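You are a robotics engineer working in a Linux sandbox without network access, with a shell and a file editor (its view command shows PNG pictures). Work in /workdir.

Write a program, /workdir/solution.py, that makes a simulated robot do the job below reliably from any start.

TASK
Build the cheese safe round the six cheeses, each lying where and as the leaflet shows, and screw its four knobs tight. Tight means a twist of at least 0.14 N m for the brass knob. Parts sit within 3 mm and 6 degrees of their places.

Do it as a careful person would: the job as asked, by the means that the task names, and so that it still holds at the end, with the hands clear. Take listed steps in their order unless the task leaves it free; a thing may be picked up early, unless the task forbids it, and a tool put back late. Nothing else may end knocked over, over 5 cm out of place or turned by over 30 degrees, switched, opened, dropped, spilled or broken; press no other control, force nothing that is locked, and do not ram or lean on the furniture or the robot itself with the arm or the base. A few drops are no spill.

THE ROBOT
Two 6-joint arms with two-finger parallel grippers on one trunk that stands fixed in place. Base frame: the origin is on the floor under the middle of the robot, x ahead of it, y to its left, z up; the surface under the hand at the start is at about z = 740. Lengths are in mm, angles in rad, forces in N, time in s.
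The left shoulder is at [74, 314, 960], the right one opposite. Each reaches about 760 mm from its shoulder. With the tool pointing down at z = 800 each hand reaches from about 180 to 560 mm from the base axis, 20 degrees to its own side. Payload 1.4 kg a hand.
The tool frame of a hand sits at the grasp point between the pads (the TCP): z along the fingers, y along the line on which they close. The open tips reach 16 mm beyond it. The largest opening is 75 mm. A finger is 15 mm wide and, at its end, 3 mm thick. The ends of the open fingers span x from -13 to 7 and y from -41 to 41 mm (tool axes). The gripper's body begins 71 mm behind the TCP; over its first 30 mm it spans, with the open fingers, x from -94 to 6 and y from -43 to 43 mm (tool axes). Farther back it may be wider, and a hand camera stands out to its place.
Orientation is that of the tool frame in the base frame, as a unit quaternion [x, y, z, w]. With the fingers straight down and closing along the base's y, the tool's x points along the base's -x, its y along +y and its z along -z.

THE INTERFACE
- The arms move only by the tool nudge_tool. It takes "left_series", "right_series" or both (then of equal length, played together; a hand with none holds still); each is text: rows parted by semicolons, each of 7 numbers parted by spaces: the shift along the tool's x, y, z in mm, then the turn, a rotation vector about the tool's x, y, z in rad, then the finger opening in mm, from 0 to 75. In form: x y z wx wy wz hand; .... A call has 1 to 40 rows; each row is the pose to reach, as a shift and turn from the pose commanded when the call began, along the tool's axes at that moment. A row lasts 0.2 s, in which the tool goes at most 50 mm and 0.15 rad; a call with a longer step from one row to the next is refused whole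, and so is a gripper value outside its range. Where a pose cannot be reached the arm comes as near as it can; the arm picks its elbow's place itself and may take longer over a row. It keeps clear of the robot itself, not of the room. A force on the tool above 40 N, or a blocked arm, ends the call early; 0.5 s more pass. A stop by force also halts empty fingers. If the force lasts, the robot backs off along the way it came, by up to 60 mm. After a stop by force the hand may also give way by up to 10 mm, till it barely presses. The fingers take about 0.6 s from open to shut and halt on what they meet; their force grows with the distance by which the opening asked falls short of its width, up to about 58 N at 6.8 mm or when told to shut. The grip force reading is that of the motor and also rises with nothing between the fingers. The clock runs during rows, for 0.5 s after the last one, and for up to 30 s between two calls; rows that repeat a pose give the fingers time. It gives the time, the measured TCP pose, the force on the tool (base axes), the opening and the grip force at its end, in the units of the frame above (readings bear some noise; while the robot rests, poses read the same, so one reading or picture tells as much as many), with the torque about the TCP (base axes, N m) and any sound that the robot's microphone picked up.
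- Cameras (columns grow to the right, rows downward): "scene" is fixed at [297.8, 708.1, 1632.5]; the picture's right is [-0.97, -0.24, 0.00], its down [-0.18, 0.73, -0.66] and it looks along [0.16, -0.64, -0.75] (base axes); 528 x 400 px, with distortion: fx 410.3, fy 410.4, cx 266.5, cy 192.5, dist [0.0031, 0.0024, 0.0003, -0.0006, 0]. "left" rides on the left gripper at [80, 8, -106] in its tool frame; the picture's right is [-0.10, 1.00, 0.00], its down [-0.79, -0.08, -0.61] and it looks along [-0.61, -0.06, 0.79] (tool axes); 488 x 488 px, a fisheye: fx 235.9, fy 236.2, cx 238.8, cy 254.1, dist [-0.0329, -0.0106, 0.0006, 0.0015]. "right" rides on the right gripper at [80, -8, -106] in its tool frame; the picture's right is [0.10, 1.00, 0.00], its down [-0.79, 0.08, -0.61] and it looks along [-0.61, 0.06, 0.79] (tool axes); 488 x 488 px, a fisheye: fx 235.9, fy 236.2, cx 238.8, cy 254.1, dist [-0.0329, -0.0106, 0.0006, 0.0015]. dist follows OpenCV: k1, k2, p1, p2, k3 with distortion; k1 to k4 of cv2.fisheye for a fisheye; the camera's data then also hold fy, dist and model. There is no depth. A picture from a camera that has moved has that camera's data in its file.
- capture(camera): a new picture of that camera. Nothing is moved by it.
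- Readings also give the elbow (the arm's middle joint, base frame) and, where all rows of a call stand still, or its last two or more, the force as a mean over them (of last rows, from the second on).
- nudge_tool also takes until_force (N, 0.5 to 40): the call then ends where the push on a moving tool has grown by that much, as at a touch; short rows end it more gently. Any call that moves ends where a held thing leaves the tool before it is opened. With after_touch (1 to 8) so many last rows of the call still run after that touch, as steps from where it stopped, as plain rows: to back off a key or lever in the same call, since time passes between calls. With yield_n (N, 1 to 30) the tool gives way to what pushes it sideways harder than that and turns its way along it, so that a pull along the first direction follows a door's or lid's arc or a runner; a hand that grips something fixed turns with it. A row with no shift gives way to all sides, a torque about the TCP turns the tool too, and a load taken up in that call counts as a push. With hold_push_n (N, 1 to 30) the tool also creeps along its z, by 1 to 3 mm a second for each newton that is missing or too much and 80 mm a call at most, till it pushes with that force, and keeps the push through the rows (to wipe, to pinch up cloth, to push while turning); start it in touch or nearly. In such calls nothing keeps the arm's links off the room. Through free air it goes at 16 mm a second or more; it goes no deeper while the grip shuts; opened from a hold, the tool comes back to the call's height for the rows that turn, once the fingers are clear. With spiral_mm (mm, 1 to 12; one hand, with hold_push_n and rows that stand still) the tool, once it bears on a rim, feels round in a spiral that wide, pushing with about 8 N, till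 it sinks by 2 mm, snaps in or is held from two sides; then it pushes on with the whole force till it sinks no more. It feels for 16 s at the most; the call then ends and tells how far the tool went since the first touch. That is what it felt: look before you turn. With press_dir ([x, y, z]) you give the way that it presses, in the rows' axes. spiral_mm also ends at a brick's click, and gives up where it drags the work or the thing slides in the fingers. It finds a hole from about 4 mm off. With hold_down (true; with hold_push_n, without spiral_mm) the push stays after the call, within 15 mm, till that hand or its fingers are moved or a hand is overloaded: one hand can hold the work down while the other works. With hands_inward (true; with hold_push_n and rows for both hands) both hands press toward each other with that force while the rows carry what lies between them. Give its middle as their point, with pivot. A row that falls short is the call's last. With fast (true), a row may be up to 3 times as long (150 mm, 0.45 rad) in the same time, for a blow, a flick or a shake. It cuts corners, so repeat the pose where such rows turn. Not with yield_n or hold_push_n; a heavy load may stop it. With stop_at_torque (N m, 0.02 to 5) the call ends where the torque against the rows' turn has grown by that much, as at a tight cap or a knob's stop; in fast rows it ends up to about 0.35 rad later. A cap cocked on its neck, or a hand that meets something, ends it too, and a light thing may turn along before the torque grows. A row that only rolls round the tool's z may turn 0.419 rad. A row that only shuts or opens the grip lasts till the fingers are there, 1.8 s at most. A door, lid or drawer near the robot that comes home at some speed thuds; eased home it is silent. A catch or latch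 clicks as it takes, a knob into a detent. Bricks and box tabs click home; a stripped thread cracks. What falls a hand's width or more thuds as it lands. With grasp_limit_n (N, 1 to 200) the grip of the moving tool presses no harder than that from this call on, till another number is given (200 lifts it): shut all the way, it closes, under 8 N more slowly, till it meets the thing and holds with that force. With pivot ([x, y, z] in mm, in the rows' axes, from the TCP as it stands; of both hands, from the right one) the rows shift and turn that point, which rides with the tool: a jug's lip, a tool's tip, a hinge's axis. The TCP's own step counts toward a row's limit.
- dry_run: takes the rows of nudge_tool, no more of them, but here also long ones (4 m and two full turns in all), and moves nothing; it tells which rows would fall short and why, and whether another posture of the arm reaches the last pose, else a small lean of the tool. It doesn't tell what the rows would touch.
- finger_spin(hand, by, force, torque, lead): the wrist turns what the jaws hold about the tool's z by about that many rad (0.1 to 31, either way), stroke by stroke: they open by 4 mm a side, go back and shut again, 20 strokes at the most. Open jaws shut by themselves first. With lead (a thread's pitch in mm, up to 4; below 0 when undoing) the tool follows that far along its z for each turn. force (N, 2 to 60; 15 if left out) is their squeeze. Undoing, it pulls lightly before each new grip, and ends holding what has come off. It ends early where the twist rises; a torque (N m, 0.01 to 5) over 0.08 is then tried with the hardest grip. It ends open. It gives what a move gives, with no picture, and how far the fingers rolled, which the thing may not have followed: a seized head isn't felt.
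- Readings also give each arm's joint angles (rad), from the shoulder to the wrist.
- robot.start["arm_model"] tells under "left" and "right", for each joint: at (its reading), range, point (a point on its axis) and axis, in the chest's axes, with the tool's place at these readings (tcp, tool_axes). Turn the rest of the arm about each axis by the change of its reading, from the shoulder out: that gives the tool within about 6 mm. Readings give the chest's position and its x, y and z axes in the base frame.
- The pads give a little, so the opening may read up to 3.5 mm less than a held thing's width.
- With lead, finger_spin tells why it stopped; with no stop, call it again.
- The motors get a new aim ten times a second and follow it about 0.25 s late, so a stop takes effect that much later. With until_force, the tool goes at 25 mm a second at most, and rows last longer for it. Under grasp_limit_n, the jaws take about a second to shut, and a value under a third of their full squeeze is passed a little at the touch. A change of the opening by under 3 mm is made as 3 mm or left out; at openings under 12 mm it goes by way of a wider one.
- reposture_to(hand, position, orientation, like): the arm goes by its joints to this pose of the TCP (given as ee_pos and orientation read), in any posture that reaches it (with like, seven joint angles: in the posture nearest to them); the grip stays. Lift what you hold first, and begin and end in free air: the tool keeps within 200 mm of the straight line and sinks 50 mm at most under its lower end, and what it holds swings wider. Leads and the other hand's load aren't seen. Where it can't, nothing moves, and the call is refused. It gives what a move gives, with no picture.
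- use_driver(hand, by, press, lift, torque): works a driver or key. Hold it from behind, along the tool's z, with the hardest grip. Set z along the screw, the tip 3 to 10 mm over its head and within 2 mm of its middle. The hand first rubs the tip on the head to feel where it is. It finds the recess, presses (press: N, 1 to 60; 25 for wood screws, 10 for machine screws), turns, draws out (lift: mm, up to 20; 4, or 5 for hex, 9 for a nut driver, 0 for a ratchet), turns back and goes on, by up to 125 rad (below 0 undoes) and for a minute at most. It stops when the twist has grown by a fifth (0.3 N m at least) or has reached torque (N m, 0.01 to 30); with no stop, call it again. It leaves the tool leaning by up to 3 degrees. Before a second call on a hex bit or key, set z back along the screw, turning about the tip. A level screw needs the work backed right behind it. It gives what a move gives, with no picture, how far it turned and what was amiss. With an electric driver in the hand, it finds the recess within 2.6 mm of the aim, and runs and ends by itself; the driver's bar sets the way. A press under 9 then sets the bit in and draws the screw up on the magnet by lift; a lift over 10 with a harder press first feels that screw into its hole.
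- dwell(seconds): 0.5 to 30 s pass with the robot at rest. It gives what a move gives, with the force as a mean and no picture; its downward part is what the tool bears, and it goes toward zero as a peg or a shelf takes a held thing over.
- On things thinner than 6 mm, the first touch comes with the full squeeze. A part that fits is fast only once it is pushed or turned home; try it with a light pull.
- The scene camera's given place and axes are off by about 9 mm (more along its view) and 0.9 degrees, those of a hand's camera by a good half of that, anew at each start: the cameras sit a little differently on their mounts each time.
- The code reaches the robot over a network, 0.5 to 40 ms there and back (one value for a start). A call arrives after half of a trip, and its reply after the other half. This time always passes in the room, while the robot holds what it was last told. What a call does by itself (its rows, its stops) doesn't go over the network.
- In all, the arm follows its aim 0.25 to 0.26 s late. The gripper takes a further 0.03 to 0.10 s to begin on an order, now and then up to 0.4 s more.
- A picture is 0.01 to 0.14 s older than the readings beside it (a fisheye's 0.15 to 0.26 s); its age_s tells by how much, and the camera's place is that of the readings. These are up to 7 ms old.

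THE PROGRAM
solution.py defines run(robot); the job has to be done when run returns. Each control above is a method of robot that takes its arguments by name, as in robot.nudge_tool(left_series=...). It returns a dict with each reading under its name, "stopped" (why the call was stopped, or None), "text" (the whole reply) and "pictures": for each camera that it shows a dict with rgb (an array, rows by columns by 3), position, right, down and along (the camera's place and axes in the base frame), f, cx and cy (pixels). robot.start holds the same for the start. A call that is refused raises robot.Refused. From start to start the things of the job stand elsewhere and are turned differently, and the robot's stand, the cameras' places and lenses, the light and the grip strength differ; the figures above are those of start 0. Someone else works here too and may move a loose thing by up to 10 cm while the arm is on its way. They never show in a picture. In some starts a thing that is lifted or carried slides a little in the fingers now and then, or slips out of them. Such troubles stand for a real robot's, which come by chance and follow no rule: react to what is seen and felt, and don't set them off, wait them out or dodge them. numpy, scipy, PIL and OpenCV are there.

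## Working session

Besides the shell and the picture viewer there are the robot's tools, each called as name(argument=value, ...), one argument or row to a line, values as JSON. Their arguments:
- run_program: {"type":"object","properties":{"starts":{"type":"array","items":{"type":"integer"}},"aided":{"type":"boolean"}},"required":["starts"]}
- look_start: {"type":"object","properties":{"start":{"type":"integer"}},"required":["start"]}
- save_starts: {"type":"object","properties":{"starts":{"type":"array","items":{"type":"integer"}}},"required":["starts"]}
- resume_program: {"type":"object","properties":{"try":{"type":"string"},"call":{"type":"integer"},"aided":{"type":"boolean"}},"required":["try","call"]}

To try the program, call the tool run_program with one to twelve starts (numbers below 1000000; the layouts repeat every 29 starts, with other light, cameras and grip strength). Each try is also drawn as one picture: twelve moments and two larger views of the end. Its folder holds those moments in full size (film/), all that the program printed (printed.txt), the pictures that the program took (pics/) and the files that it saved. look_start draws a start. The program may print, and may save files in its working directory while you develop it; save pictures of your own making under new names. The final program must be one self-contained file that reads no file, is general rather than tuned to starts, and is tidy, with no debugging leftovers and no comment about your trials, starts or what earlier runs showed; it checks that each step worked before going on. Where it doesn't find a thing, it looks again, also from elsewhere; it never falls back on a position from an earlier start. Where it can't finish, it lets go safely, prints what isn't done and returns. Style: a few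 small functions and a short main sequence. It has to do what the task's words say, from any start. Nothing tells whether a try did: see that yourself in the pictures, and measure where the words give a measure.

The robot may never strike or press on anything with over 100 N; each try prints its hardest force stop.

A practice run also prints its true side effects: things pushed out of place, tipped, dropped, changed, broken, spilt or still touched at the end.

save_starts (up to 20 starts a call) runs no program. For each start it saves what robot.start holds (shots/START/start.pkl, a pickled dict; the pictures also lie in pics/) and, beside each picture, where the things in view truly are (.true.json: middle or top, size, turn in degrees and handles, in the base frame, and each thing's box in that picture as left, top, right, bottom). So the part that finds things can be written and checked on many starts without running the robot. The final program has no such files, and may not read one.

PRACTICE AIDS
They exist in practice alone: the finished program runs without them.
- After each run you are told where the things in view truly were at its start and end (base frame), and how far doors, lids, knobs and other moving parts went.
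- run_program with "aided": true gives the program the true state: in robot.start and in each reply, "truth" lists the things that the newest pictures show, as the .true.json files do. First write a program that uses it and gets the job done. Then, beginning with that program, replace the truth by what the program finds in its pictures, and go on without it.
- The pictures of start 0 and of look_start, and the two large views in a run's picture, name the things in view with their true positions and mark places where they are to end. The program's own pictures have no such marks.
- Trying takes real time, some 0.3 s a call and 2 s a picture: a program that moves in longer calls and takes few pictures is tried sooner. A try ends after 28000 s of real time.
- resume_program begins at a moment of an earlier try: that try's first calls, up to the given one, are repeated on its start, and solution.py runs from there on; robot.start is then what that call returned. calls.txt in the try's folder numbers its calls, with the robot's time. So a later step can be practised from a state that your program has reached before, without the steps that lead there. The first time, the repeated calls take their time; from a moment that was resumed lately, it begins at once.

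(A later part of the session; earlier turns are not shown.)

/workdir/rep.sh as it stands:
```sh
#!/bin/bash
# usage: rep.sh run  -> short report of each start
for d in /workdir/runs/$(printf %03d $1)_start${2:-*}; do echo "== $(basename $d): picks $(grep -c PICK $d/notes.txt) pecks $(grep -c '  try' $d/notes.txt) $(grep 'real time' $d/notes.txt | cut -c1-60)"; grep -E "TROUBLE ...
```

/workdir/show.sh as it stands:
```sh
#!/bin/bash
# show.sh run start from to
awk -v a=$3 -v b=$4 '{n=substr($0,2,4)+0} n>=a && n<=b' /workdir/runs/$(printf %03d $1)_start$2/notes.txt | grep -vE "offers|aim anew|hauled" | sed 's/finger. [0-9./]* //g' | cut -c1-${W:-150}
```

run_program(
  starts=[5,12,13,14,15,16,17,18,19,20,22,24],
  aided=true,
)

```text
start 5: the program ran to its end; ended at 2120 s after 1155 calls; force stops 0; side effects: none; picture: runs/048_start5/film.png
truly, at the start (base frame, mm): marble base middle [611.0, 11.0, 752.0], turned -173.0 degrees; grooved post middle [327.0, 410.0, 820.0], turned 92.0 degrees; grooved post middle [329.0, 360.0, 820.0], turned 92.0 degrees; grooved post middle [331.0, 310.0, 820.0], turned 92.0 degrees; grooved post middle [333.0, 260.0, 820.0], turned 92.0 degrees; short gauze panel middle [550.0, 313.0, 800.0], turned -94.0 degrees; short gauze panel middle [588.0, 311.0, 800.0], turned -94.0 degrees; long gauze panel middle [626.0, 309.0, 800.0], turned -94.0 degrees; long gauze panel middle [664.0, 306.0, 800.0], turned -94.0 degrees; slatted shelf middle [328.0, -374.0, 768.0], turned -92.0 degrees; wooden roof middle [522.0, -396.0, 758.0], turned -98.0 degrees; round white cheese middle [293.0, 51.0, 757.0], turned -46.0 degrees; pyramid cheese middle [362.0, -236.0, 759.0], turned -39.0 degrees; round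 yellow cheese middle [552.0, -198.0, 753.0], turned -53.0 degrees; heart cheese middle [442.0, -185.0, 752.0], turned 78.0 degrees; log cheese middle [313.0, -53.0, 754.0], turned 52.0 degrees
truly, at the end (base frame, mm): marble base middle [368.0, 30.0, 752.0], turned 178.0 degrees; grooved post middle [267.0, -42.0, 823.0], turned -5.0 degrees; grooved post middle [271.0, 108.0, 822.0], turned -95.0 degrees; grooved post middle [466.0, -48.0, 823.0], turned 85.0 degrees; short gauze panel middle [268.0, 33.0, 818.0], turned 89.0 degrees; long gauze panel middle [367.0, -45.0, 818.0], turned 179.0 degrees; slatted shelf middle [368.0, 31.0, 792.0], turned -2.0 degrees; wooden roof middle [368.0, 31.0, 892.0], turned -1.0 degrees; round white cheese middle [317.0, 32.0, 781.0], turned -134.0 degrees; pyramid cheese middle [369.0, 29.0, 783.0], turned -2.0 degrees; round yellow cheese middle [419.0, 29.0, 777.0], turned -54.0 degrees; brass knob middle [271.0, 108.0, 895.0], turned -124.0 degrees; brass knob middle [466.0, -48.0, 895.0], turned -103.0 degrees; brass knob middle [267.0, -42.0, 895.0], turned -76.0 degrees; post holder middle [330.0, 335.0, 751.0], turned -88.0 degrees

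start 12: the program ran to its end; ended at 2572 s after 1340 calls; force stops 0; side effects: none; picture: runs/048_start12/film.png
truly, at the start (base frame, mm): marble base middle [700.0, -56.0, 752.0], turned 15.0 degrees; grooved post middle [422.0, 317.0, 820.0], turned 64.0 degrees; grooved post middle [401.0, 272.0, 820.0], turned 64.0 degrees; grooved post middle [379.0, 227.0, 820.0], turned 64.0 degrees; grooved post middle [357.0, 182.0, 820.0], turned 64.0 degrees; short gauze panel middle [535.0, 201.0, 800.0], turned -88.0 degrees; short gauze panel middle [573.0, 202.0, 800.0], turned -88.0 degrees; long gauze panel middle [611.0, 204.0, 800.0], turned -88.0 degrees; long gauze panel middle [649.0, 205.0, 800.0], turned -88.0 degrees; slatted shelf middle [395.0, -497.0, 768.0], turned -105.0 degrees; wooden roof middle [607.0, -416.0, 758.0], turned -86.0 degrees; round white cheese middle [432.0, -81.0, 757.0], turned 89.0 degrees; pyramid cheese middle [489.0, -172.0, 759.0], turned 131.0 degrees; round yellow cheese middle [357.0, -50.0, 753.0], turned -90.0 degrees; heart cheese middle [368.0, -342.0, 752.0], turned -79.0 degrees; log cheese middle [397.0, -170.0, 754.0], turned 103.0 degrees
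truly, at the end (base frame, mm): marble base middle [398.0, -47.0, 752.0], turned 87.0 degrees; grooved post middle [317.0, -143.0, 823.0], turned -6.0 degrees; grooved post middle [328.0, 57.0, 822.0], turned -97.0 degrees; grooved post middle [478.0, 49.0, 822.0], turned 173.0 degrees; grooved post middle [468.0, -150.0, 823.0], turned 83.0 degrees; short gauze panel middle [403.0, 54.0, 818.0], turned -2.0 degrees; short gauze panel middle [392.0, -146.0, 818.0], turned -2.0 degrees; long gauze panel middle [473.0, -50.0, 818.0], turned -93.0 degrees; long gauze panel middle [323.0, -42.0, 818.0], turned -93.0 degrees; slatted shelf middle [398.0, -47.0, 792.0], turned 87.0 degrees; wooden roof middle [398.0, -46.0, 892.0], turned -94.0 degrees; round white cheese middle [395.0, -100.0, 781.0], turned 143.0 degrees; pyramid cheese middle [396.0, -47.0, 783.0], turned 87.0 degrees; heart cheese middle [395.0, -100.0, 832.0], turned 87.0 degrees; brass knob middle [328.0, 57.0, 895.0], turned 76.0 degrees; brass knob middle [317.0, -143.0, 895.0], turned -58.0 degrees

start 13: the program ran to its end; ended at 2572 s after 1391 calls; force stops 0; side effects: none; picture: runs/048_start13/film.png
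truly, at the start (base frame, mm): marble base middle [646.0, -74.0, 752.0], turned 178.0 degrees; grooved post middle [433.0, 309.0, 820.0], turned 90.0 degrees; grooved post middle [433.0, 259.0, 820.0], turned 90.0 degrees; grooved post middle [433.0, 209.0, 820.0], turned 90.0 degrees; grooved post middle [433.0, 159.0, 820.0], turned 90.0 degrees; short gauze panel middle [565.0, 160.0, 800.0], turned -67.0 degrees; short gauze panel middle [600.0, 175.0, 800.0], turned -67.0 degrees; long gauze panel middle [635.0, 190.0, 800.0], turned -67.0 degrees; long gauze panel middle [670.0, 204.0, 800.0], turned -67.0 degrees; slatted shelf middle [416.0, -578.0, 768.0], turned 89.0 degrees; wooden roof middle [558.0, -376.0, 758.0], turned 2.0 degrees; round white cheese middle [364.0, 208.0, 757.0], turned 96.0 degrees; pyramid cheese middle [341.0, 116.0, 759.0], turned 112.0 degrees; round yellow cheese middle [317.0, -258.0, 753.0], turned 4.0 degrees; heart cheese middle [386.0, -240.0, 752.0], turned 94.0 degrees; log cheese middle [426.0, -11.0, 754.0], turned -28.0 degrees
truly, at the end (base frame, mm): marble base middle [425.0, -31.0, 752.0], turned 102.0 degrees; grooved post middle [331.0, 51.0, 822.0], turned -82.0 degrees; grooved post middle [371.0, -144.0, 822.0], turned 8.0 degrees; grooved post middle [519.0, -114.0, 823.0], turned 98.0 degrees; short gauze panel middle [445.0, -129.0, 818.0], turned 12.0 degrees; long gauze panel middle [351.0, -46.0, 818.0], turned -78.0 degrees; long gauze panel middle [498.0, -16.0, 818.0], turned -78.0 degrees; slatted shelf middle [425.0, -32.0, 792.0], turned -78.0 degrees; wooden roof middle [426.0, -32.0, 892.0], turned 101.0 degrees; round yellow cheese middle [434.0, -81.0, 777.0], turned -74.0 degrees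; square cheese middle [436.0, -84.0, 832.0], turned 12.0 degrees; brass knob middle [331.0, 51.0, 895.0], turned 159.0 degrees; brass knob middle [519.0, -114.0, 895.0], turned 130.0 degrees; brass knob middle [478.0, 82.0, 895.0], turned 89.0 degrees; post holder middle [434.0, 234.0, 751.0], turned -91.0 degrees

start 14: the program ran to its end; ended at 2220 s after 1174 calls; force stops 0; side effects: none; picture: runs/048_start14/film.png
truly, at the start (base frame, mm): marble base middle [599.0, -31.0, 752.0], turned -101.0 degrees; grooved post middle [298.0, 289.0, 820.0], turned 85.0 degrees; grooved post middle [294.0, 239.0, 820.0], turned 85.0 degrees; grooved post middle [290.0, 189.0, 820.0], turned 85.0 degrees; grooved post middle [286.0, 139.0, 820.0], turned 85.0 degrees; short gauze panel middle [409.0, 248.0, 800.0], turned -96.0 degrees; short gauze panel middle [447.0, 244.0, 800.0], turned -96.0 degrees; long gauze panel middle [485.0, 239.0, 800.0], turned -96.0 degrees; long gauze panel middle [523.0, 235.0, 800.0], turned -96.0 degrees; slatted shelf middle [248.0, -358.0, 768.0], turned -89.0 degrees; wooden roof middle [435.0, -424.0, 758.0], turned 81.0 degrees; round white cheese middle [277.0, -212.0, 757.0], turned 110.0 degrees; pyramid cheese middle [359.0, -240.0, 759.0], turned -110.0 degrees; round yellow cheese middle [419.0, 27.0, 753.0], turned 61.0 degrees; heart cheese middle [302.0, -126.0, 752.0], turned -40.0 degrees; log cheese middle [186.0, 32.0, 754.0], turned -125.0 degrees
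truly, at the end (base frame, mm): marble base middle [358.0, -56.0, 752.0], turned -91.0 degrees; grooved post middle [286.0, 45.0, 823.0], turned -94.0 degrees; grooved post middle [281.0, -154.0, 822.0], turned -5.0 degrees; grooved post middle [430.0, -158.0, 822.0], turned 85.0 degrees; short gauze panel middle [356.0, -156.0, 818.0], turned 179.0 degrees; long gauze panel middle [433.0, -58.0, 818.0], turned -91.0 degrees; long gauze panel middle [283.0, -54.0, 818.0], turned -91.0 degrees; slatted shelf middle [358.0, -56.0, 792.0], turned 89.0 degrees; wooden roof middle [358.0, -57.0, 892.0], turned 88.0 degrees; round white cheese middle [357.0, -109.0, 781.0], turned -126.0 degrees; heart cheese middle [356.0, -108.0, 832.0], turned 89.0 degrees; brass knob middle [281.0, -154.0, 895.0], turned -139.0 degrees; brass knob middle [435.0, 42.0, 895.0], turned -20.0 degrees; brass knob middle [286.0, 45.0, 895.0], turned -106.0 degrees; brass knob middle [430.0, -158.0, 895.0], turned 140.0 degrees; post holder middle [292.0, 214.0, 751.0], turned -95.0 degrees

start 15: the program ran to its end; ended at 1921 s after 1051 calls; force stops 0; side effects: none; picture: runs/048_start15/film.png
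truly, at the start (base frame, mm): marble base middle [527.0, -139.0, 752.0], turned -90.0 degrees; grooved post middle [397.0, 299.0, 820.0], turned 96.0 degrees; grooved post middle [403.0, 249.0, 820.0], turned 96.0 degrees; grooved post middle [409.0, 200.0, 820.0], turned 96.0 degrees; grooved post middle [414.0, 150.0, 820.0], turned 96.0 degrees; short gauze panel middle [544.0, 116.0, 800.0], turned -69.0 degrees; short gauze panel middle [579.0, 129.0, 800.0], turned -69.0 degrees; long gauze panel middle [615.0, 143.0, 800.0], turned -69.0 degrees; long gauze panel middle [650.0, 156.0, 800.0], turned -69.0 degrees; slatted shelf middle [338.0, -484.0, 768.0], turned -93.0 degrees; wooden roof middle [544.0, -431.0, 758.0], turned -100.0 degrees; round white cheese middle [355.0, -101.0, 757.0], turned -132.0 degrees; pyramid cheese middle [279.0, -209.0, 759.0], turned -78.0 degrees; round yellow cheese middle [366.0, -254.0, 753.0], turned 18.0 degrees; heart cheese middle [314.0, -337.0, 752.0], turned 59.0 degrees; log cheese middle [308.0, 172.0, 754.0], turned -135.0 degrees
truly, at the end (base frame, mm): marble base middle [389.0, -66.0, 752.0], turned -106.0 degrees; grooved post middle [344.0, 51.0, 822.0], turned -109.0 degrees; grooved post middle [290.0, -143.0, 822.0], turned -19.0 degrees; grooved post middle [434.0, -183.0, 822.0], turned 71.0 degrees; short gauze panel middle [362.0, -163.0, 818.0], turned -15.0 degrees; long gauze panel middle [317.0, -46.0, 818.0], turned -105.0 degrees; slatted shelf middle [388.0, -66.0, 792.0], turned 74.0 degrees; wooden roof middle [388.0, -67.0, 892.0], turned -106.0 degrees; round white cheese middle [375.0, -116.0, 781.0], turned -20.0 degrees; heart cheese middle [374.0, -118.0, 832.0], turned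 75.0 degrees; brass knob middle [487.0, 10.0, 895.0], turned -22.0 degrees; brass knob middle [344.0, 51.0, 895.0], turned 32.0 degrees; brass knob middle [290.0, -143.0, 895.0], turned 35.0 degrees; brass knob middle [434.0, -183.0, 895.0], turned -167.0 degrees; post holder middle [406.0, 225.0, 751.0], turned -84.0 degrees

start 16: the program ran to its end; ended at 1726 s after 852 calls; force stops 0; side effects: none; picture: runs/048_start16/film.png
truly, at the start (base frame, mm): marble base middle [562.0, -52.0, 752.0], turned -171.0 degrees; grooved post middle [364.0, 344.0, 820.0], turned 86.0 degrees; grooved post middle [361.0, 294.0, 820.0], turned 86.0 degrees; grooved post middle [358.0, 244.0, 820.0], turned 86.0 degrees; grooved post middle [355.0, 194.0, 820.0], turned 86.0 degrees; short gauze panel middle [512.0, 254.0, 800.0], turned -60.0 degrees; short gauze panel middle [545.0, 273.0, 800.0], turned -60.0 degrees; long gauze panel middle [578.0, 292.0, 800.0], turned -60.0 degrees; long gauze panel middle [611.0, 311.0, 800.0], turned -60.0 degrees; slatted shelf middle [339.0, -445.0, 768.0], turned -72.0 degrees; wooden roof middle [539.0, -383.0, 758.0], turned -94.0 degrees; round white cheese middle [357.0, -188.0, 757.0], turned -88.0 degrees; pyramid cheese middle [339.0, 54.0, 759.0], turned -49.0 degrees; round yellow cheese middle [373.0, -118.0, 753.0], turned 15.0 degrees; heart cheese middle [370.0, -272.0, 752.0], turned -73.0 degrees; log cheese middle [430.0, 103.0, 754.0], turned -102.0 degrees
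truly, at the end (base frame, mm): marble base middle [367.0, 18.0, 752.0], turned 179.0 degrees; grooved post middle [468.0, 92.0, 822.0], turned 179.0 degrees; grooved post middle [467.0, -58.0, 822.0], turned 87.0 degrees; grooved post middle [267.0, -55.0, 822.0], turned 0.0 degrees; short gauze panel middle [468.0, 18.0, 818.0], turned -90.0 degrees; long gauze panel middle [366.0, -56.0, 818.0], turned -1.0 degrees; long gauze panel middle [538.0, 282.0, 764.0], turned -56.0 degrees; slatted shelf middle [367.0, 18.0, 792.0], turned 0.0 degrees; wooden roof middle [539.0, -383.0, 758.0], turned -94.0 degrees; brass knob middle [335.0, 447.0, 751.0], turned -76.0 degrees; brass knob middle [293.0, 328.0, 751.0], turned -9.0 degrees; brass knob middle [282.0, -194.0, 751.0], turned 25.0 degrees; post holder middle [360.0, 269.0, 751.0], turned -94.0 degrees; panel holder middle [562.0, 283.0, 750.0], turned -60.0 degrees

start 17: the program ran to its end; ended at 591 s after 214 calls; force stops 0; side effects: none; picture: runs/048_start17/film.png
truly, at the start (base frame, mm): marble base middle [534.0, -32.0, 752.0], turned -92.0 degrees; grooved post middle [375.0, 410.0, 820.0], turned 90.0 degrees; grooved post middle [375.0, 360.0, 820.0], turned 90.0 degrees; grooved post middle [375.0, 310.0, 820.0], turned 90.0 degrees; grooved post middle [375.0, 260.0, 820.0], turned 90.0 degrees; short gauze panel middle [483.0, 263.0, 800.0], turned -92.0 degrees; short gauze panel middle [521.0, 261.0, 800.0], turned -92.0 degrees; long gauze panel middle [559.0, 260.0, 800.0], turned -92.0 degrees; long gauze panel middle [597.0, 258.0, 800.0], turned -92.0 degrees; slatted shelf middle [330.0, -318.0, 768.0], turned -82.0 degrees; wooden roof middle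 [517.0, -298.0, 758.0], turned -88.0 degrees; round white cheese middle [279.0, 280.0, 757.0], turned 4.0 degrees; pyramid cheese middle [330.0, -153.0, 759.0], turned 29.0 degrees; round yellow cheese middle [268.0, 51.0, 753.0], turned -115.0 degrees; heart cheese middle [324.0, -61.0, 752.0], turned 180.0 degrees; log cheese middle [701.0, 96.0, 754.0], turned -47.0 degrees
truly, at the end (base frame, mm): marble base middle [534.0, -32.0, 752.0], turned -92.0 degrees; grooved post middle [375.0, 410.0, 820.0], turned 90.0 degrees; grooved post middle [375.0, 360.0, 820.0], turned 90.0 degrees; grooved post middle [375.0, 310.0, 820.0], turned 90.0 degrees; grooved post middle [375.0, 260.0, 820.0], turned 90.0 degrees; short gauze panel middle [483.0, 263.0, 800.0], turned -92.0 degrees; short gauze panel middle [521.0, 261.0, 800.0], turned -92.0 degrees; long gauze panel middle [559.0, 260.0, 800.0], turned -92.0 degrees; long gauze panel middle [597.0, 258.0, 800.0], turned -92.0 degrees; slatted shelf middle [330.0, -318.0, 768.0], turned -82.0 degrees; wooden roof middle [517.0, -298.0, 758.0], turned -88.0 degrees; round white cheese middle [279.0, 280.0, 757.0], turned 4.0 degrees; pyramid cheese middle [471.0, -507.0, 759.0], turned -30.0 degrees; round yellow cheese middle [512.0, 478.0, 753.0], turned -25.0 degrees; heart cheese middle [366.0, -487.0, 752.0], turned 90.0 degrees; log cheese middle [701.0, 96.0, 754.0], turned -47.0 degrees

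start 18: the program ran to its end; ended at 2376 s after 1306 calls; force stops 0; side effects: none; picture: runs/048_start18/film.png
truly, at the start (base frame, mm): marble base middle [567.0, -95.0, 752.0], turned 167.0 degrees; grooved post middle [434.0, 371.0, 820.0], turned 120.0 degrees; grooved post middle [459.0, 328.0, 820.0], turned 120.0 degrees; grooved post middle [485.0, 285.0, 820.0], turned 120.0 degrees; grooved post middle [510.0, 241.0, 820.0], turned 120.0 degrees; short gauze panel middle [621.0, 233.0, 800.0], turned -92.0 degrees; short gauze panel middle [659.0, 232.0, 800.0], turned -92.0 degrees; long gauze panel middle [697.0, 230.0, 800.0], turned -92.0 degrees; long gauze panel middle [735.0, 229.0, 800.0], turned -92.0 degrees; slatted shelf middle [371.0, -440.0, 768.0], turned -83.0 degrees; wooden roof middle [578.0, -333.0, 758.0], turned 177.0 degrees; round white cheese middle [390.0, -102.0, 757.0], turned -95.0 degrees; pyramid cheese middle [556.0, 64.0, 759.0], turned 4.0 degrees; round yellow cheese middle [381.0, -307.0, 753.0], turned 8.0 degrees; heart cheese middle [408.0, 62.0, 752.0], turned -1.0 degrees; log cheese middle [372.0, 143.0, 754.0], turned -87.0 degrees
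truly, at the end (base frame, mm): marble base middle [435.0, -18.0, 752.0], turned 109.0 degrees; grooved post middle [331.0, 52.0, 822.0], turned -73.0 degrees; grooved post middle [473.0, 101.0, 822.0], turned -164.0 degrees; grooved post middle [539.0, -88.0, 822.0], turned 107.0 degrees; grooved post middle [397.0, -137.0, 822.0], turned 16.0 degrees; short gauze panel middle [468.0, -112.0, 818.0], turned -161.0 degrees; short gauze panel middle [402.0, 77.0, 818.0], turned 20.0 degrees; long gauze panel middle [506.0, 7.0, 818.0], turned -70.0 degrees; long gauze panel middle [364.0, -42.0, 818.0], turned -71.0 degrees; slatted shelf middle [434.0, -18.0, 792.0], turned 109.0 degrees; wooden roof middle [434.0, -17.0, 892.0], turned -71.0 degrees; round white cheese middle [451.0, -66.0, 781.0], turned -167.0 degrees; pyramid cheese middle [436.0, -20.0, 783.0], turned -71.0 degrees; round yellow cheese middle [418.0, 32.0, 777.0], turned 24.0 degrees; heart cheese middle [451.0, -68.0, 832.0], turned 109.0 degrees; square cheese middle [417.0, 32.0, 832.0], turned -71.0 degrees

start 19: the program ran to its end; ended at 2442 s after 1312 calls; force stops 0; side effects: none; picture: runs/048_start19/film.png
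truly, at the start (base frame, mm): marble base middle [530.0, -65.0, 752.0], turned -176.0 degrees; grooved post middle [351.0, 297.0, 820.0], turned 76.0 degrees; grooved post middle [338.0, 248.0, 820.0], turned 76.0 degrees; grooved post middle [326.0, 200.0, 820.0], turned 76.0 degrees; grooved post middle [313.0, 151.0, 820.0], turned 76.0 degrees; short gauze panel middle [462.0, 173.0, 800.0], turned -96.0 degrees; short gauze panel middle [500.0, 170.0, 800.0], turned -96.0 degrees; long gauze panel middle [537.0, 166.0, 800.0], turned -96.0 degrees; long gauze panel middle [575.0, 162.0, 800.0], turned -96.0 degrees; slatted shelf middle [263.0, -383.0, 768.0], turned -94.0 degrees; wooden roof middle [507.0, -434.0, 758.0], turned -87.0 degrees; round white cheese middle [218.0, -48.0, 757.0], turned 6.0 degrees; pyramid cheese middle [224.0, -201.0, 759.0], turned 147.0 degrees; round yellow cheese middle [375.0, -228.0, 753.0], turned -144.0 degrees; heart cheese middle [299.0, -224.0, 752.0], turned 174.0 degrees; log cheese middle [309.0, 81.0, 754.0], turned 96.0 degrees
truly, at the end (base frame, mm): marble base middle [424.0, -80.0, 752.0], turned 174.0 degrees; grooved post middle [332.0, 5.0, 822.0], turned -100.0 degrees; grooved post middle [317.0, -145.0, 822.0], turned -9.0 degrees; grooved post middle [516.0, -165.0, 822.0], turned 81.0 degrees; grooved post middle [531.0, -16.0, 822.0], turned 171.0 degrees; short gauze panel middle [523.0, -91.0, 818.0], turned -95.0 degrees; short gauze panel middle [325.0, -70.0, 818.0], turned -95.0 degrees; long gauze panel middle [431.0, -5.0, 818.0], turned -6.0 degrees; long gauze panel middle [416.0, -155.0, 818.0], turned -6.0 degrees; slatted shelf middle [424.0, -79.0, 792.0], turned -6.0 degrees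; wooden roof middle [423.0, -81.0, 892.0], turned -6.0 degrees; round white cheese middle [372.0, -74.0, 781.0], turned 97.0 degrees; pyramid cheese middle [422.0, -81.0, 783.0], turned 84.0 degrees; round yellow cheese middle [474.0, -85.0, 777.0], turned -149.0 degrees; log cheese middle [424.0, -81.0, 834.0], turned 174.0 degrees; brass knob middle [531.0, -16.0, 895.0], turned 107.0 degrees

start 20: the program ran to its end; ended at 1274 s after 552 calls; force stops 0; side effects: none; picture: runs/048_start20/film.png
truly, at the start (base frame, mm): marble base middle [604.0, -155.0, 752.0], turned -90.0 degrees; grooved post middle [496.0, 273.0, 820.0], turned 75.0 degrees; grooved post middle [483.0, 224.0, 820.0], turned 75.0 degrees; grooved post middle [470.0, 176.0, 820.0], turned 75.0 degrees; grooved post middle [457.0, 128.0, 820.0], turned 75.0 degrees; short gauze panel middle [627.0, 139.0, 800.0], turned -65.0 degrees; short gauze panel middle [662.0, 155.0, 800.0], turned -65.0 degrees; long gauze panel middle [696.0, 171.0, 800.0], turned -65.0 degrees; long gauze panel middle [730.0, 187.0, 800.0], turned -65.0 degrees; slatted shelf middle [413.0, -534.0, 768.0], turned -88.0 degrees; wooden roof middle [616.0, -439.0, 758.0], turned 87.0 degrees; round white cheese middle [381.0, 16.0, 757.0], turned 102.0 degrees; pyramid cheese middle [466.0, -396.0, 759.0], turned 26.0 degrees; round yellow cheese middle [747.0, -212.0, 753.0], turned 28.0 degrees; heart cheese middle [335.0, -300.0, 752.0], turned -51.0 degrees; log cheese middle [483.0, 26.0, 754.0], turned -82.0 degrees
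truly, at the end (base frame, mm): marble base middle [444.0, -62.0, 752.0], turned -91.0 degrees; grooved post middle [457.0, 128.0, 820.0], turned 75.0 degrees; short gauze panel middle [627.0, 139.0, 800.0], turned -65.0 degrees; short gauze panel middle [662.0, 155.0, 800.0], turned -65.0 degrees; long gauze panel middle [696.0, 171.0, 800.0], turned -65.0 degrees; long gauze panel middle [730.0, 187.0, 800.0], turned -65.0 degrees; slatted shelf middle [443.0, -62.0, 792.0], turned 89.0 degrees; wooden roof middle [616.0, -439.0, 758.0], turned 87.0 degrees; round white cheese middle [442.0, -113.0, 781.0], turned -164.0 degrees; pyramid cheese middle [441.0, -61.0, 783.0], turned 89.0 degrees; round yellow cheese middle [444.0, -10.0, 777.0], turned 116.0 degrees; heart cheese middle [443.0, -116.0, 832.0], turned 77.0 degrees; log cheese middle [441.0, -61.0, 834.0], turned -90.0 degrees; square cheese middle [444.0, -8.0, 832.0], turned -2.0 degrees; brass knob middle [389.0, 246.0, 751.0], turned -142.0 degrees; brass knob middle [393.0, 94.0, 751.0], turned 13.0 degrees

start 22: the program ran to its end; ended at 2219 s after 1213 calls; force stops 0; side effects: none; picture: runs/048_start22/film.png
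truly, at the start (base frame, mm): marble base middle [573.0, -43.0, 752.0], turned 84.0 degrees; grooved post middle [331.0, 250.0, 820.0], turned 119.0 degrees; grooved post middle [355.0, 207.0, 820.0], turned 119.0 degrees; grooved post middle [380.0, 163.0, 820.0], turned 119.0 degrees; grooved post middle [404.0, 119.0, 820.0], turned 119.0 degrees; short gauze panel middle [522.0, 220.0, 800.0], turned -82.0 degrees; short gauze panel middle [560.0, 225.0, 800.0], turned -82.0 degrees; long gauze panel middle [598.0, 230.0, 800.0], turned -82.0 degrees; long gauze panel middle [635.0, 236.0, 800.0], turned -82.0 degrees; slatted shelf middle [269.0, -507.0, 768.0], turned -86.0 degrees; wooden roof middle [453.0, -384.0, 758.0], turned -84.0 degrees; round white cheese middle [220.0, 106.0, 757.0], turned -152.0 degrees; pyramid cheese middle [408.0, -2.0, 759.0], turned 159.0 degrees; round yellow cheese middle [363.0, -175.0, 753.0], turned -31.0 degrees; heart cheese middle [290.0, -310.0, 752.0], turned 15.0 degrees; log cheese middle [224.0, 272.0, 754.0], turned -21.0 degrees
truly, at the end (base frame, mm): marble base middle [367.0, -78.0, 752.0], turned 60.0 degrees; grooved post middle [382.0, -202.0, 822.0], turned 56.0 degrees; grooved post middle [252.0, -127.0, 822.0], turned -33.0 degrees; short gauze panel middle [452.0, 80.0, 767.0], turned 59.0 degrees; short gauze panel middle [317.0, -165.0, 818.0], turned -30.0 degrees; long gauze panel middle [432.0, -116.0, 818.0], turned -120.0 degrees; slatted shelf middle [367.0, -78.0, 792.0], turned 60.0 degrees; wooden roof middle [368.0, -78.0, 892.0], turned -121.0 degrees; round white cheese middle [341.0, -125.0, 781.0], turned 119.0 degrees; heart cheese middle [340.0, -123.0, 832.0], turned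 60.0 degrees; brass knob middle [252.0, -127.0, 895.0], turned 113.0 degrees; brass knob middle [483.0, -30.0, 895.0], turned 51.0 degrees; brass knob middle [382.0, -202.0, 895.0], turned 74.0 degrees; brass knob middle [353.0, 46.0, 895.0], turned 129.0 degrees; post holder middle [367.0, 185.0, 751.0], turned -61.0 degrees; leaflet middle [700.0, -470.0, 873.0], turned -95.0 degrees

start 24: the program ran to its end; ended at 1701 s after 822 calls; force stops 0; side effects: none; picture: runs/048_start24/film.png
truly, at the start (base frame, mm): marble base middle [629.0, 14.0, 752.0], turned 93.0 degrees; grooved post middle [446.0, 435.0, 820.0], turned 94.0 degrees; grooved post middle [450.0, 386.0, 820.0], turned 94.0 degrees; grooved post middle [453.0, 336.0, 820.0], turned 94.0 degrees; grooved post middle [457.0, 286.0, 820.0], turned 94.0 degrees; short gauze panel middle [567.0, 287.0, 800.0], turned -76.0 degrees; short gauze panel middle [604.0, 297.0, 800.0], turned -76.0 degrees; long gauze panel middle [641.0, 306.0, 800.0], turned -76.0 degrees; long gauze panel middle [678.0, 315.0, 800.0], turned -76.0 degrees; slatted shelf middle [400.0, -353.0, 768.0], turned 91.0 degrees; wooden roof middle [594.0, -318.0, 758.0], turned -94.0 degrees; round white cheese middle [348.0, 121.0, 757.0], turned -36.0 degrees; pyramid cheese middle [400.0, -129.0, 759.0], turned -140.0 degrees; round yellow cheese middle [430.0, 133.0, 753.0], turned -42.0 degrees; heart cheese middle [318.0, -57.0, 752.0], turned -92.0 degrees; log cheese middle [336.0, 288.0, 754.0], turned 176.0 degrees
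truly, at the end (base frame, mm): marble base middle [399.0, 34.0, 752.0], turned 89.0 degrees; grooved post middle [325.0, 136.0, 822.0], turned -90.0 degrees; grooved post middle [476.0, 133.0, 822.0], turned 178.0 degrees; grooved post middle [471.0, -68.0, 822.0], turned 89.0 degrees; grooved post middle [322.0, -64.0, 822.0], turned -1.0 degrees; short gauze panel middle [399.0, 134.0, 818.0], turned -1.0 degrees; short gauze panel middle [532.0, 228.0, 765.0], turned -60.0 degrees; long gauze panel middle [638.0, 293.0, 800.0], turned -61.0 degrees; long gauze panel middle [672.0, 311.0, 800.0], turned -61.0 degrees; slatted shelf middle [398.0, 35.0, 792.0], turned -91.0 degrees; wooden roof middle [594.0, -318.0, 758.0], turned -94.0 degrees; round white cheese middle [398.0, -18.0, 781.0], turned 179.0 degrees; pyramid cheese middle [399.0, 33.0, 783.0], turned -91.0 degrees; round yellow cheese middle [401.0, 87.0, 777.0], turned -88.0 degrees; heart cheese middle [395.0, -18.0, 832.0], turned 89.0 degrees; log cheese middle [398.0, 33.0, 834.0], turned 89.0 degrees
```

```bash
cd /workdir; sed -i 's/\$d\/notes.txt | cut -c1-\${W/$d\/notes.txt | grep -v "torque grew" | sed "s\/; the commanded pose.*\/\/" | cut -c1-${W/' rep.sh; N=14 W=130 ./rep.sh 48
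```

```text
== 048_start12: picks 33 pecks 16 [1340  2572] real time 4548.31 cpu 400.7 MB 259
[ 150   290] !! stopped in row 7 (right hand): the held thing left the tool
[ 151   290] TROUBLE stopped in row 7 (right hand): the held thing left the tool
[ 156   298] SEARCH knob [470. -30. 740.]  [ 415.5  -17.   751.1 -115.9   21.4  115.9] 90.02
[ 162   317] SEARCH knob [405. -13. 751.] close [395.9 -10.4 751.2  20.   88.2 -20.1] 89.79
[ 186   364] SEARCH knob [ 549. -214.  740.]  [ 546.5 -213.4  740.1   -0.     0.     1.8] 0.02
[ 192   386] SEARCH knob [ 546. -213.  751.] close [ 545.6 -213.1  740.2   -0.     0.     3. ] 0.04
[ 203   410] !! stopped in row 9 (right hand): the held thing left the tool
[ 204   411] TROUBLE stopped in row 9 (right hand): the held thing left the tool
[ 209   418] SEARCH knob [ 500. -267.  740.]  [ 500.5 -262.4  740.2   -0.     0.     1. ] 0.03
[ 215   445] SEARCH knob [ 501. -262.  751.] close [ 499.  -262.2  740.2    0.     0.     3.7] 0.02
[ 282   589] !! stopped in row 7 (left hand): the held thing left the tool
[ 284   591] PRINT The base stopped short: stopped in row 7 (left hand): the held thing left the tool
[ 938  1610] !! stopped in row 5 (right hand): the held thing left the tool
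[ 939  1611] TROUBLE stopped in row 5 (right hand): the held thing left the tool
== 048_start13: picks 29 pecks 21 [1391  2572] real time 4731.05 cpu 322.29 MB 258
[ 798  1392] trouble the long sticks on its way down
[ 868  1497] trouble a corner of the panel has missed its groove
[ 886  1518] trouble a corner of the panel has missed its groove
[ 888  1522] TROUBLE a corner of the panel has missed its groove
[1390  2563] ALL DONE
== 048_start14: picks 30 pecks 16 [1174  2220] real time 4236.07 cpu 303.2 MB 274
[ 101   214] !! stopped in row 31 (left hand): the held thing left the tool
[ 102   215] TROUBLE stopped in row 31 (left hand): the held thing left the tool
[ 107   224] SEARCH log [398. 489. 740.]  [418.4 496.4 764.6 125.9  73.8 -56.1] 132.04
[ 113   248] SEARCH log [413. 487. 755.] close [412.7 486.5 739.8   0.   -0.   60.5] 0.05
[ 267   561] TROUBLE the yellow is not where it should be
[ 271   570] SEARCH yellow [319. 418. 740.]  [320.6 485.5 740.    0.    0.    2.8] 0.02
[ 277   589] SEARCH yellow [321. 485. 753.] close [320.2 486.4 740.    0.   -0.   -0.7] 0.02
[ 602  1090] trouble the short sticks on its way down
[ 627  1122] trouble the short has slid too far in the fingers
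[ 629  1126] TROUBLE the short has slid too far in the fingers
[1173  2213] ALL DONE
== 048_start15: picks 26 pecks 15 [1051  1921] real time 3839.13 cpu 222.54 MB 253
[ 156   296] !! None ["left hand out of reach, approached as far as the arm can: row 5 (row 5: the arm would meet the robot's body
[ 158   297] PRINT The base stopped short: a pose was out of reach
[1050  1915] ALL DONE
== 048_start16: picks 31 pecks 7 [ 852  1726] real time 2894.09 cpu 507.72 MB 314
[ 111   226] !! stopped in row 8 (right hand): the held thing left the tool
[ 112   227] TROUBLE stopped in row 8 (right hand): the held thing left the tool
[ 118   243] SEARCH knob [334.  47. 740.]  [338.8  49.3 751.1 -76.   64.7  76. ] 90.01
[ 124   265] SEARCH knob [337.  60. 751.] close [338.3  48.3 751.2 -75.7  64.8  75.8] 89.95
[ 149   321] SEARCH knob [279. 205. 740.]  [275.7 200.2 740.2  -0.   -0.    0.7] 0.03
[ 156   346] SEARCH knob [276. 200. 751.] close [279.  203.6 740.2   0.    0.   -1.5] 0.03
[ 244   536] TROUBLE the heart is not where it should be
[ 248   545] SEARCH heart [ 366. -273.  740.]  [ 404.  -236.3  740.     0.     0.   -75.4] 0.03
[ 254   569] SEARCH heart [ 404. -236.  752.] close [ 403.  -235.4  740.     0.1    0.   -75.8] 0.06
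[ 689  1208] !! stopped in row 5 (left hand): the held thing left the tool
[ 690  1209] trouble stopped in row 5 (left hand): the held thing left the tool
[ 691  1210] TROUBLE stopped in row 5 (left hand): the held thing left the tool
[ 695  1216] SEARCH long [595. 320. 760.] 
[ 699  1232] SEARCH long [613. 307. 760.] 
== 048_start17: picks 5 pecks 0 [ 214   591] real time 1268.61 cpu 244.2 MB 259
[  34    99] TROUBLE the yellow is not where it should be
[  40   111] SEARCH yellow [259.  48. 740.]  [264.8  46.9 740.1  -0.   -0.    0.4] 0.02
[  46   131] SEARCH yellow [265.  47. 753.] close [263.   49.2 741.5  -0.3  -0.2   0. ] 0.35
[ 137   294] TROUBLE a finger missed its hole in the base
[ 148   334] TROUBLE a finger missed its hole in the base
[ 159   381] TROUBLE a finger missed its hole in the base
[ 168   419] TROUBLE a finger missed its hole in the base
[ 179   460] TROUBLE a finger missed its hole in the base
[ 190   501] TROUBLE a finger missed its hole in the base
[ 201   543] TROUBLE a finger missed its hole in the base
[ 212   583] TROUBLE a finger missed its hole in the base
[ 212   583] NOT DONE a step failed time and again
== 048_start18: picks 30 pecks 24 [1306  2376] real time 4481.93 cpu 280.21 MB 252
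[ 135   280] !! stopped in row 22 (right hand): the held thing left the tool
[ 136   281] TROUBLE stopped in row 22 (right hand): the held thing left the tool
[ 141   289] SEARCH knob [ 490. -377.  750.]  [ 487.4 -381.7  750.2    0.    -0.     1.4] 0.01
[ 147   332] SEARCH knob [ 487. -382.  761.] close [ 487.6 -381.3  751.4   -0.3    0.3    2.6] 0.46
[1305  2369] ALL DONE
== 048_start19: picks 32 pecks 22 [1312  2442] real time 4670.65 cpu 346.3 MB 266
[ 168   317] !! None ["left hand out of reach, approached as far as the arm can: row 5 (row 5: the arm would meet the robot's body
[ 170   319] PRINT The base stopped short: a pose was out of reach
[ 338   596] !! stopped in row 10 (right hand): the held thing left the tool
[ 339   597] trouble stopped in row 10 (right hand): the held thing left the tool
[ 340   598] TROUBLE stopped in row 10 (right hand): the held thing left the tool
[ 344   606] SEARCH heart [ 348. -603.  740.]  [ 323.3 -624.1  740.1   -0.1   -0.   -98.5] 0.05
[ 350   628] SEARCH heart [ 323. -624.  752.] close [ 331.2 -624.6  739.9   -0.    -0.   128.6] 0.02
[ 362   666] !! stopped in row 26 (right hand): the held thing left the tool
[ 363   666] trouble stopped in row 26 (right hand): the held thing left the tool
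[ 364   667] TROUBLE stopped in row 26 (right hand): the held thing left the tool
[ 368   675] SEARCH heart [ 436. -315.  740.]  [ 436.3 -326.2  749.8    0.    -0.  -128.7] 0.01
[ 374   722] SEARCH heart [ 436. -326.  762.] close [ 435.4 -325.9  749.8   -0.     0.  -129. ] 0.0
[ 383   747] !! stopped in row 8 (right hand): the held thing left the tool
[ 384   748] TROUBLE stopped in row 8 (right hand): the held thing left the tool
== 048_start20: picks 12 pecks 0 [ 552  1274] real time 2150.67 cpu 430.88 MB 254
[ 162   308] !! None ["left hand out of reach, approached as far as the arm can: row 5 (row 5: the arm would meet the robot's body
[ 164   309] PRINT The base stopped short: a pose was out of reach
[ 351   631] TROUBLE the heart is out of reach
[ 355   643] TROUBLE the heart is out of reach
[ 359   656] TROUBLE the heart is out of reach
[ 363   668] TROUBLE the heart is out of reach
[ 367   681] TROUBLE the heart is out of reach
[ 371   694] TROUBLE the heart is out of reach
[ 375   706] TROUBLE the heart is out of reach
[ 379   719] TROUBLE the heart is out of reach
[ 383   732] TROUBLE the heart is out of reach
[ 387   745] TROUBLE the heart is out of reach
[ 391   758] TROUBLE the heart is out of reach
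[ 395   770] TROUBLE the heart is out of reach
== 048_start22: picks 28 pecks 20 [1213  2218] real time 4369.13 cpu 265.24 MB 254
[  34    95] !! stopped in row 5 (left hand): the held thing left the tool
[  35    95] TROUBLE stopped in row 5 (left hand): the held thing left the tool
[  41   110] SEARCH pyramid [406.  -2. 740.]  [400.9   2.4 740.    0.   -0.   67.7] 0.01
[  48   139] SEARCH pyramid [401.   2. 759.] close [401.4   0.6 740.    0.    0.1  68.4] 0.07
[ 319   577] TROUBLE something is in the way of the left hand
[ 855  1370] !! stopped in row 5 (left hand): the held thing left the tool
[ 856  1371] TROUBLE stopped in row 5 (left hand): the held thing left the tool
[ 861  1379] SEARCH knob [421. 463. 740.]  [415.6 460.4 740.1  -0.    0.    1.5] 0.03
[ 867  1400] SEARCH knob [416. 460. 751.] close [414.8 460.7 740.2  -0.    0.    0.9] 0.03
[1212  2211] ALL DONE
== 048_start24: picks 29 pecks 5 [ 822  1701] real time 2681.4 cpu 427.0 MB 263
[  60   140] !! stopped in row 7 (left hand): the held thing left the tool
[  61   141] TROUBLE stopped in row 7 (left hand): the held thing left the tool
[  66   148] SEARCH yellow [398. 150. 740.]  [403.1 150.7 740.   -0.    0.    1.2] 0.02
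[  72   170] SEARCH yellow [403. 151. 753.] close [402.5 151.2 740.    0.    0.    2. ] 0.01
[ 330   627] !! stopped in row 9 (right hand): the held thing left the tool
[ 331   627] trouble stopped in row 9 (right hand): the held thing left the tool
[ 332   628] TROUBLE stopped in row 9 (right hand): the held thing left the tool
[ 336   636] SEARCH heart [ 503. -438.  740.]  [ 498.3 -439.1  746.5   -5.1  -25.9  141.8] 20.03
[ 342   667] SEARCH heart [ 496. -443.  758.] close [ 498.6 -437.3  748.1   -5.8  -26.6  142.4] 20.63
[ 349   692] !! stopped in row 5 (right hand): the held thing left the tool
[ 350   692] TROUBLE stopped in row 5 (right hand): the held thing left the tool
[ 355   702] SEARCH heart [ 499. -440.  740.]  [ 498.  -438.6  745.4   -7.8  -26.8  149.4] 20.51
[ 361   732] SEARCH heart [ 496. -442.  757.] close [ 495.9 -438.9  747.    -6.9  -25.7  149.9] 19.54
[ 372   763] !! stopped in row 13 (right hand): the held thing left the tool
== 048_start5: picks 26 pecks 23 [1155  2120] real time 4329.87 cpu 304.38 MB 257
[1154  2113] ALL DONE
```

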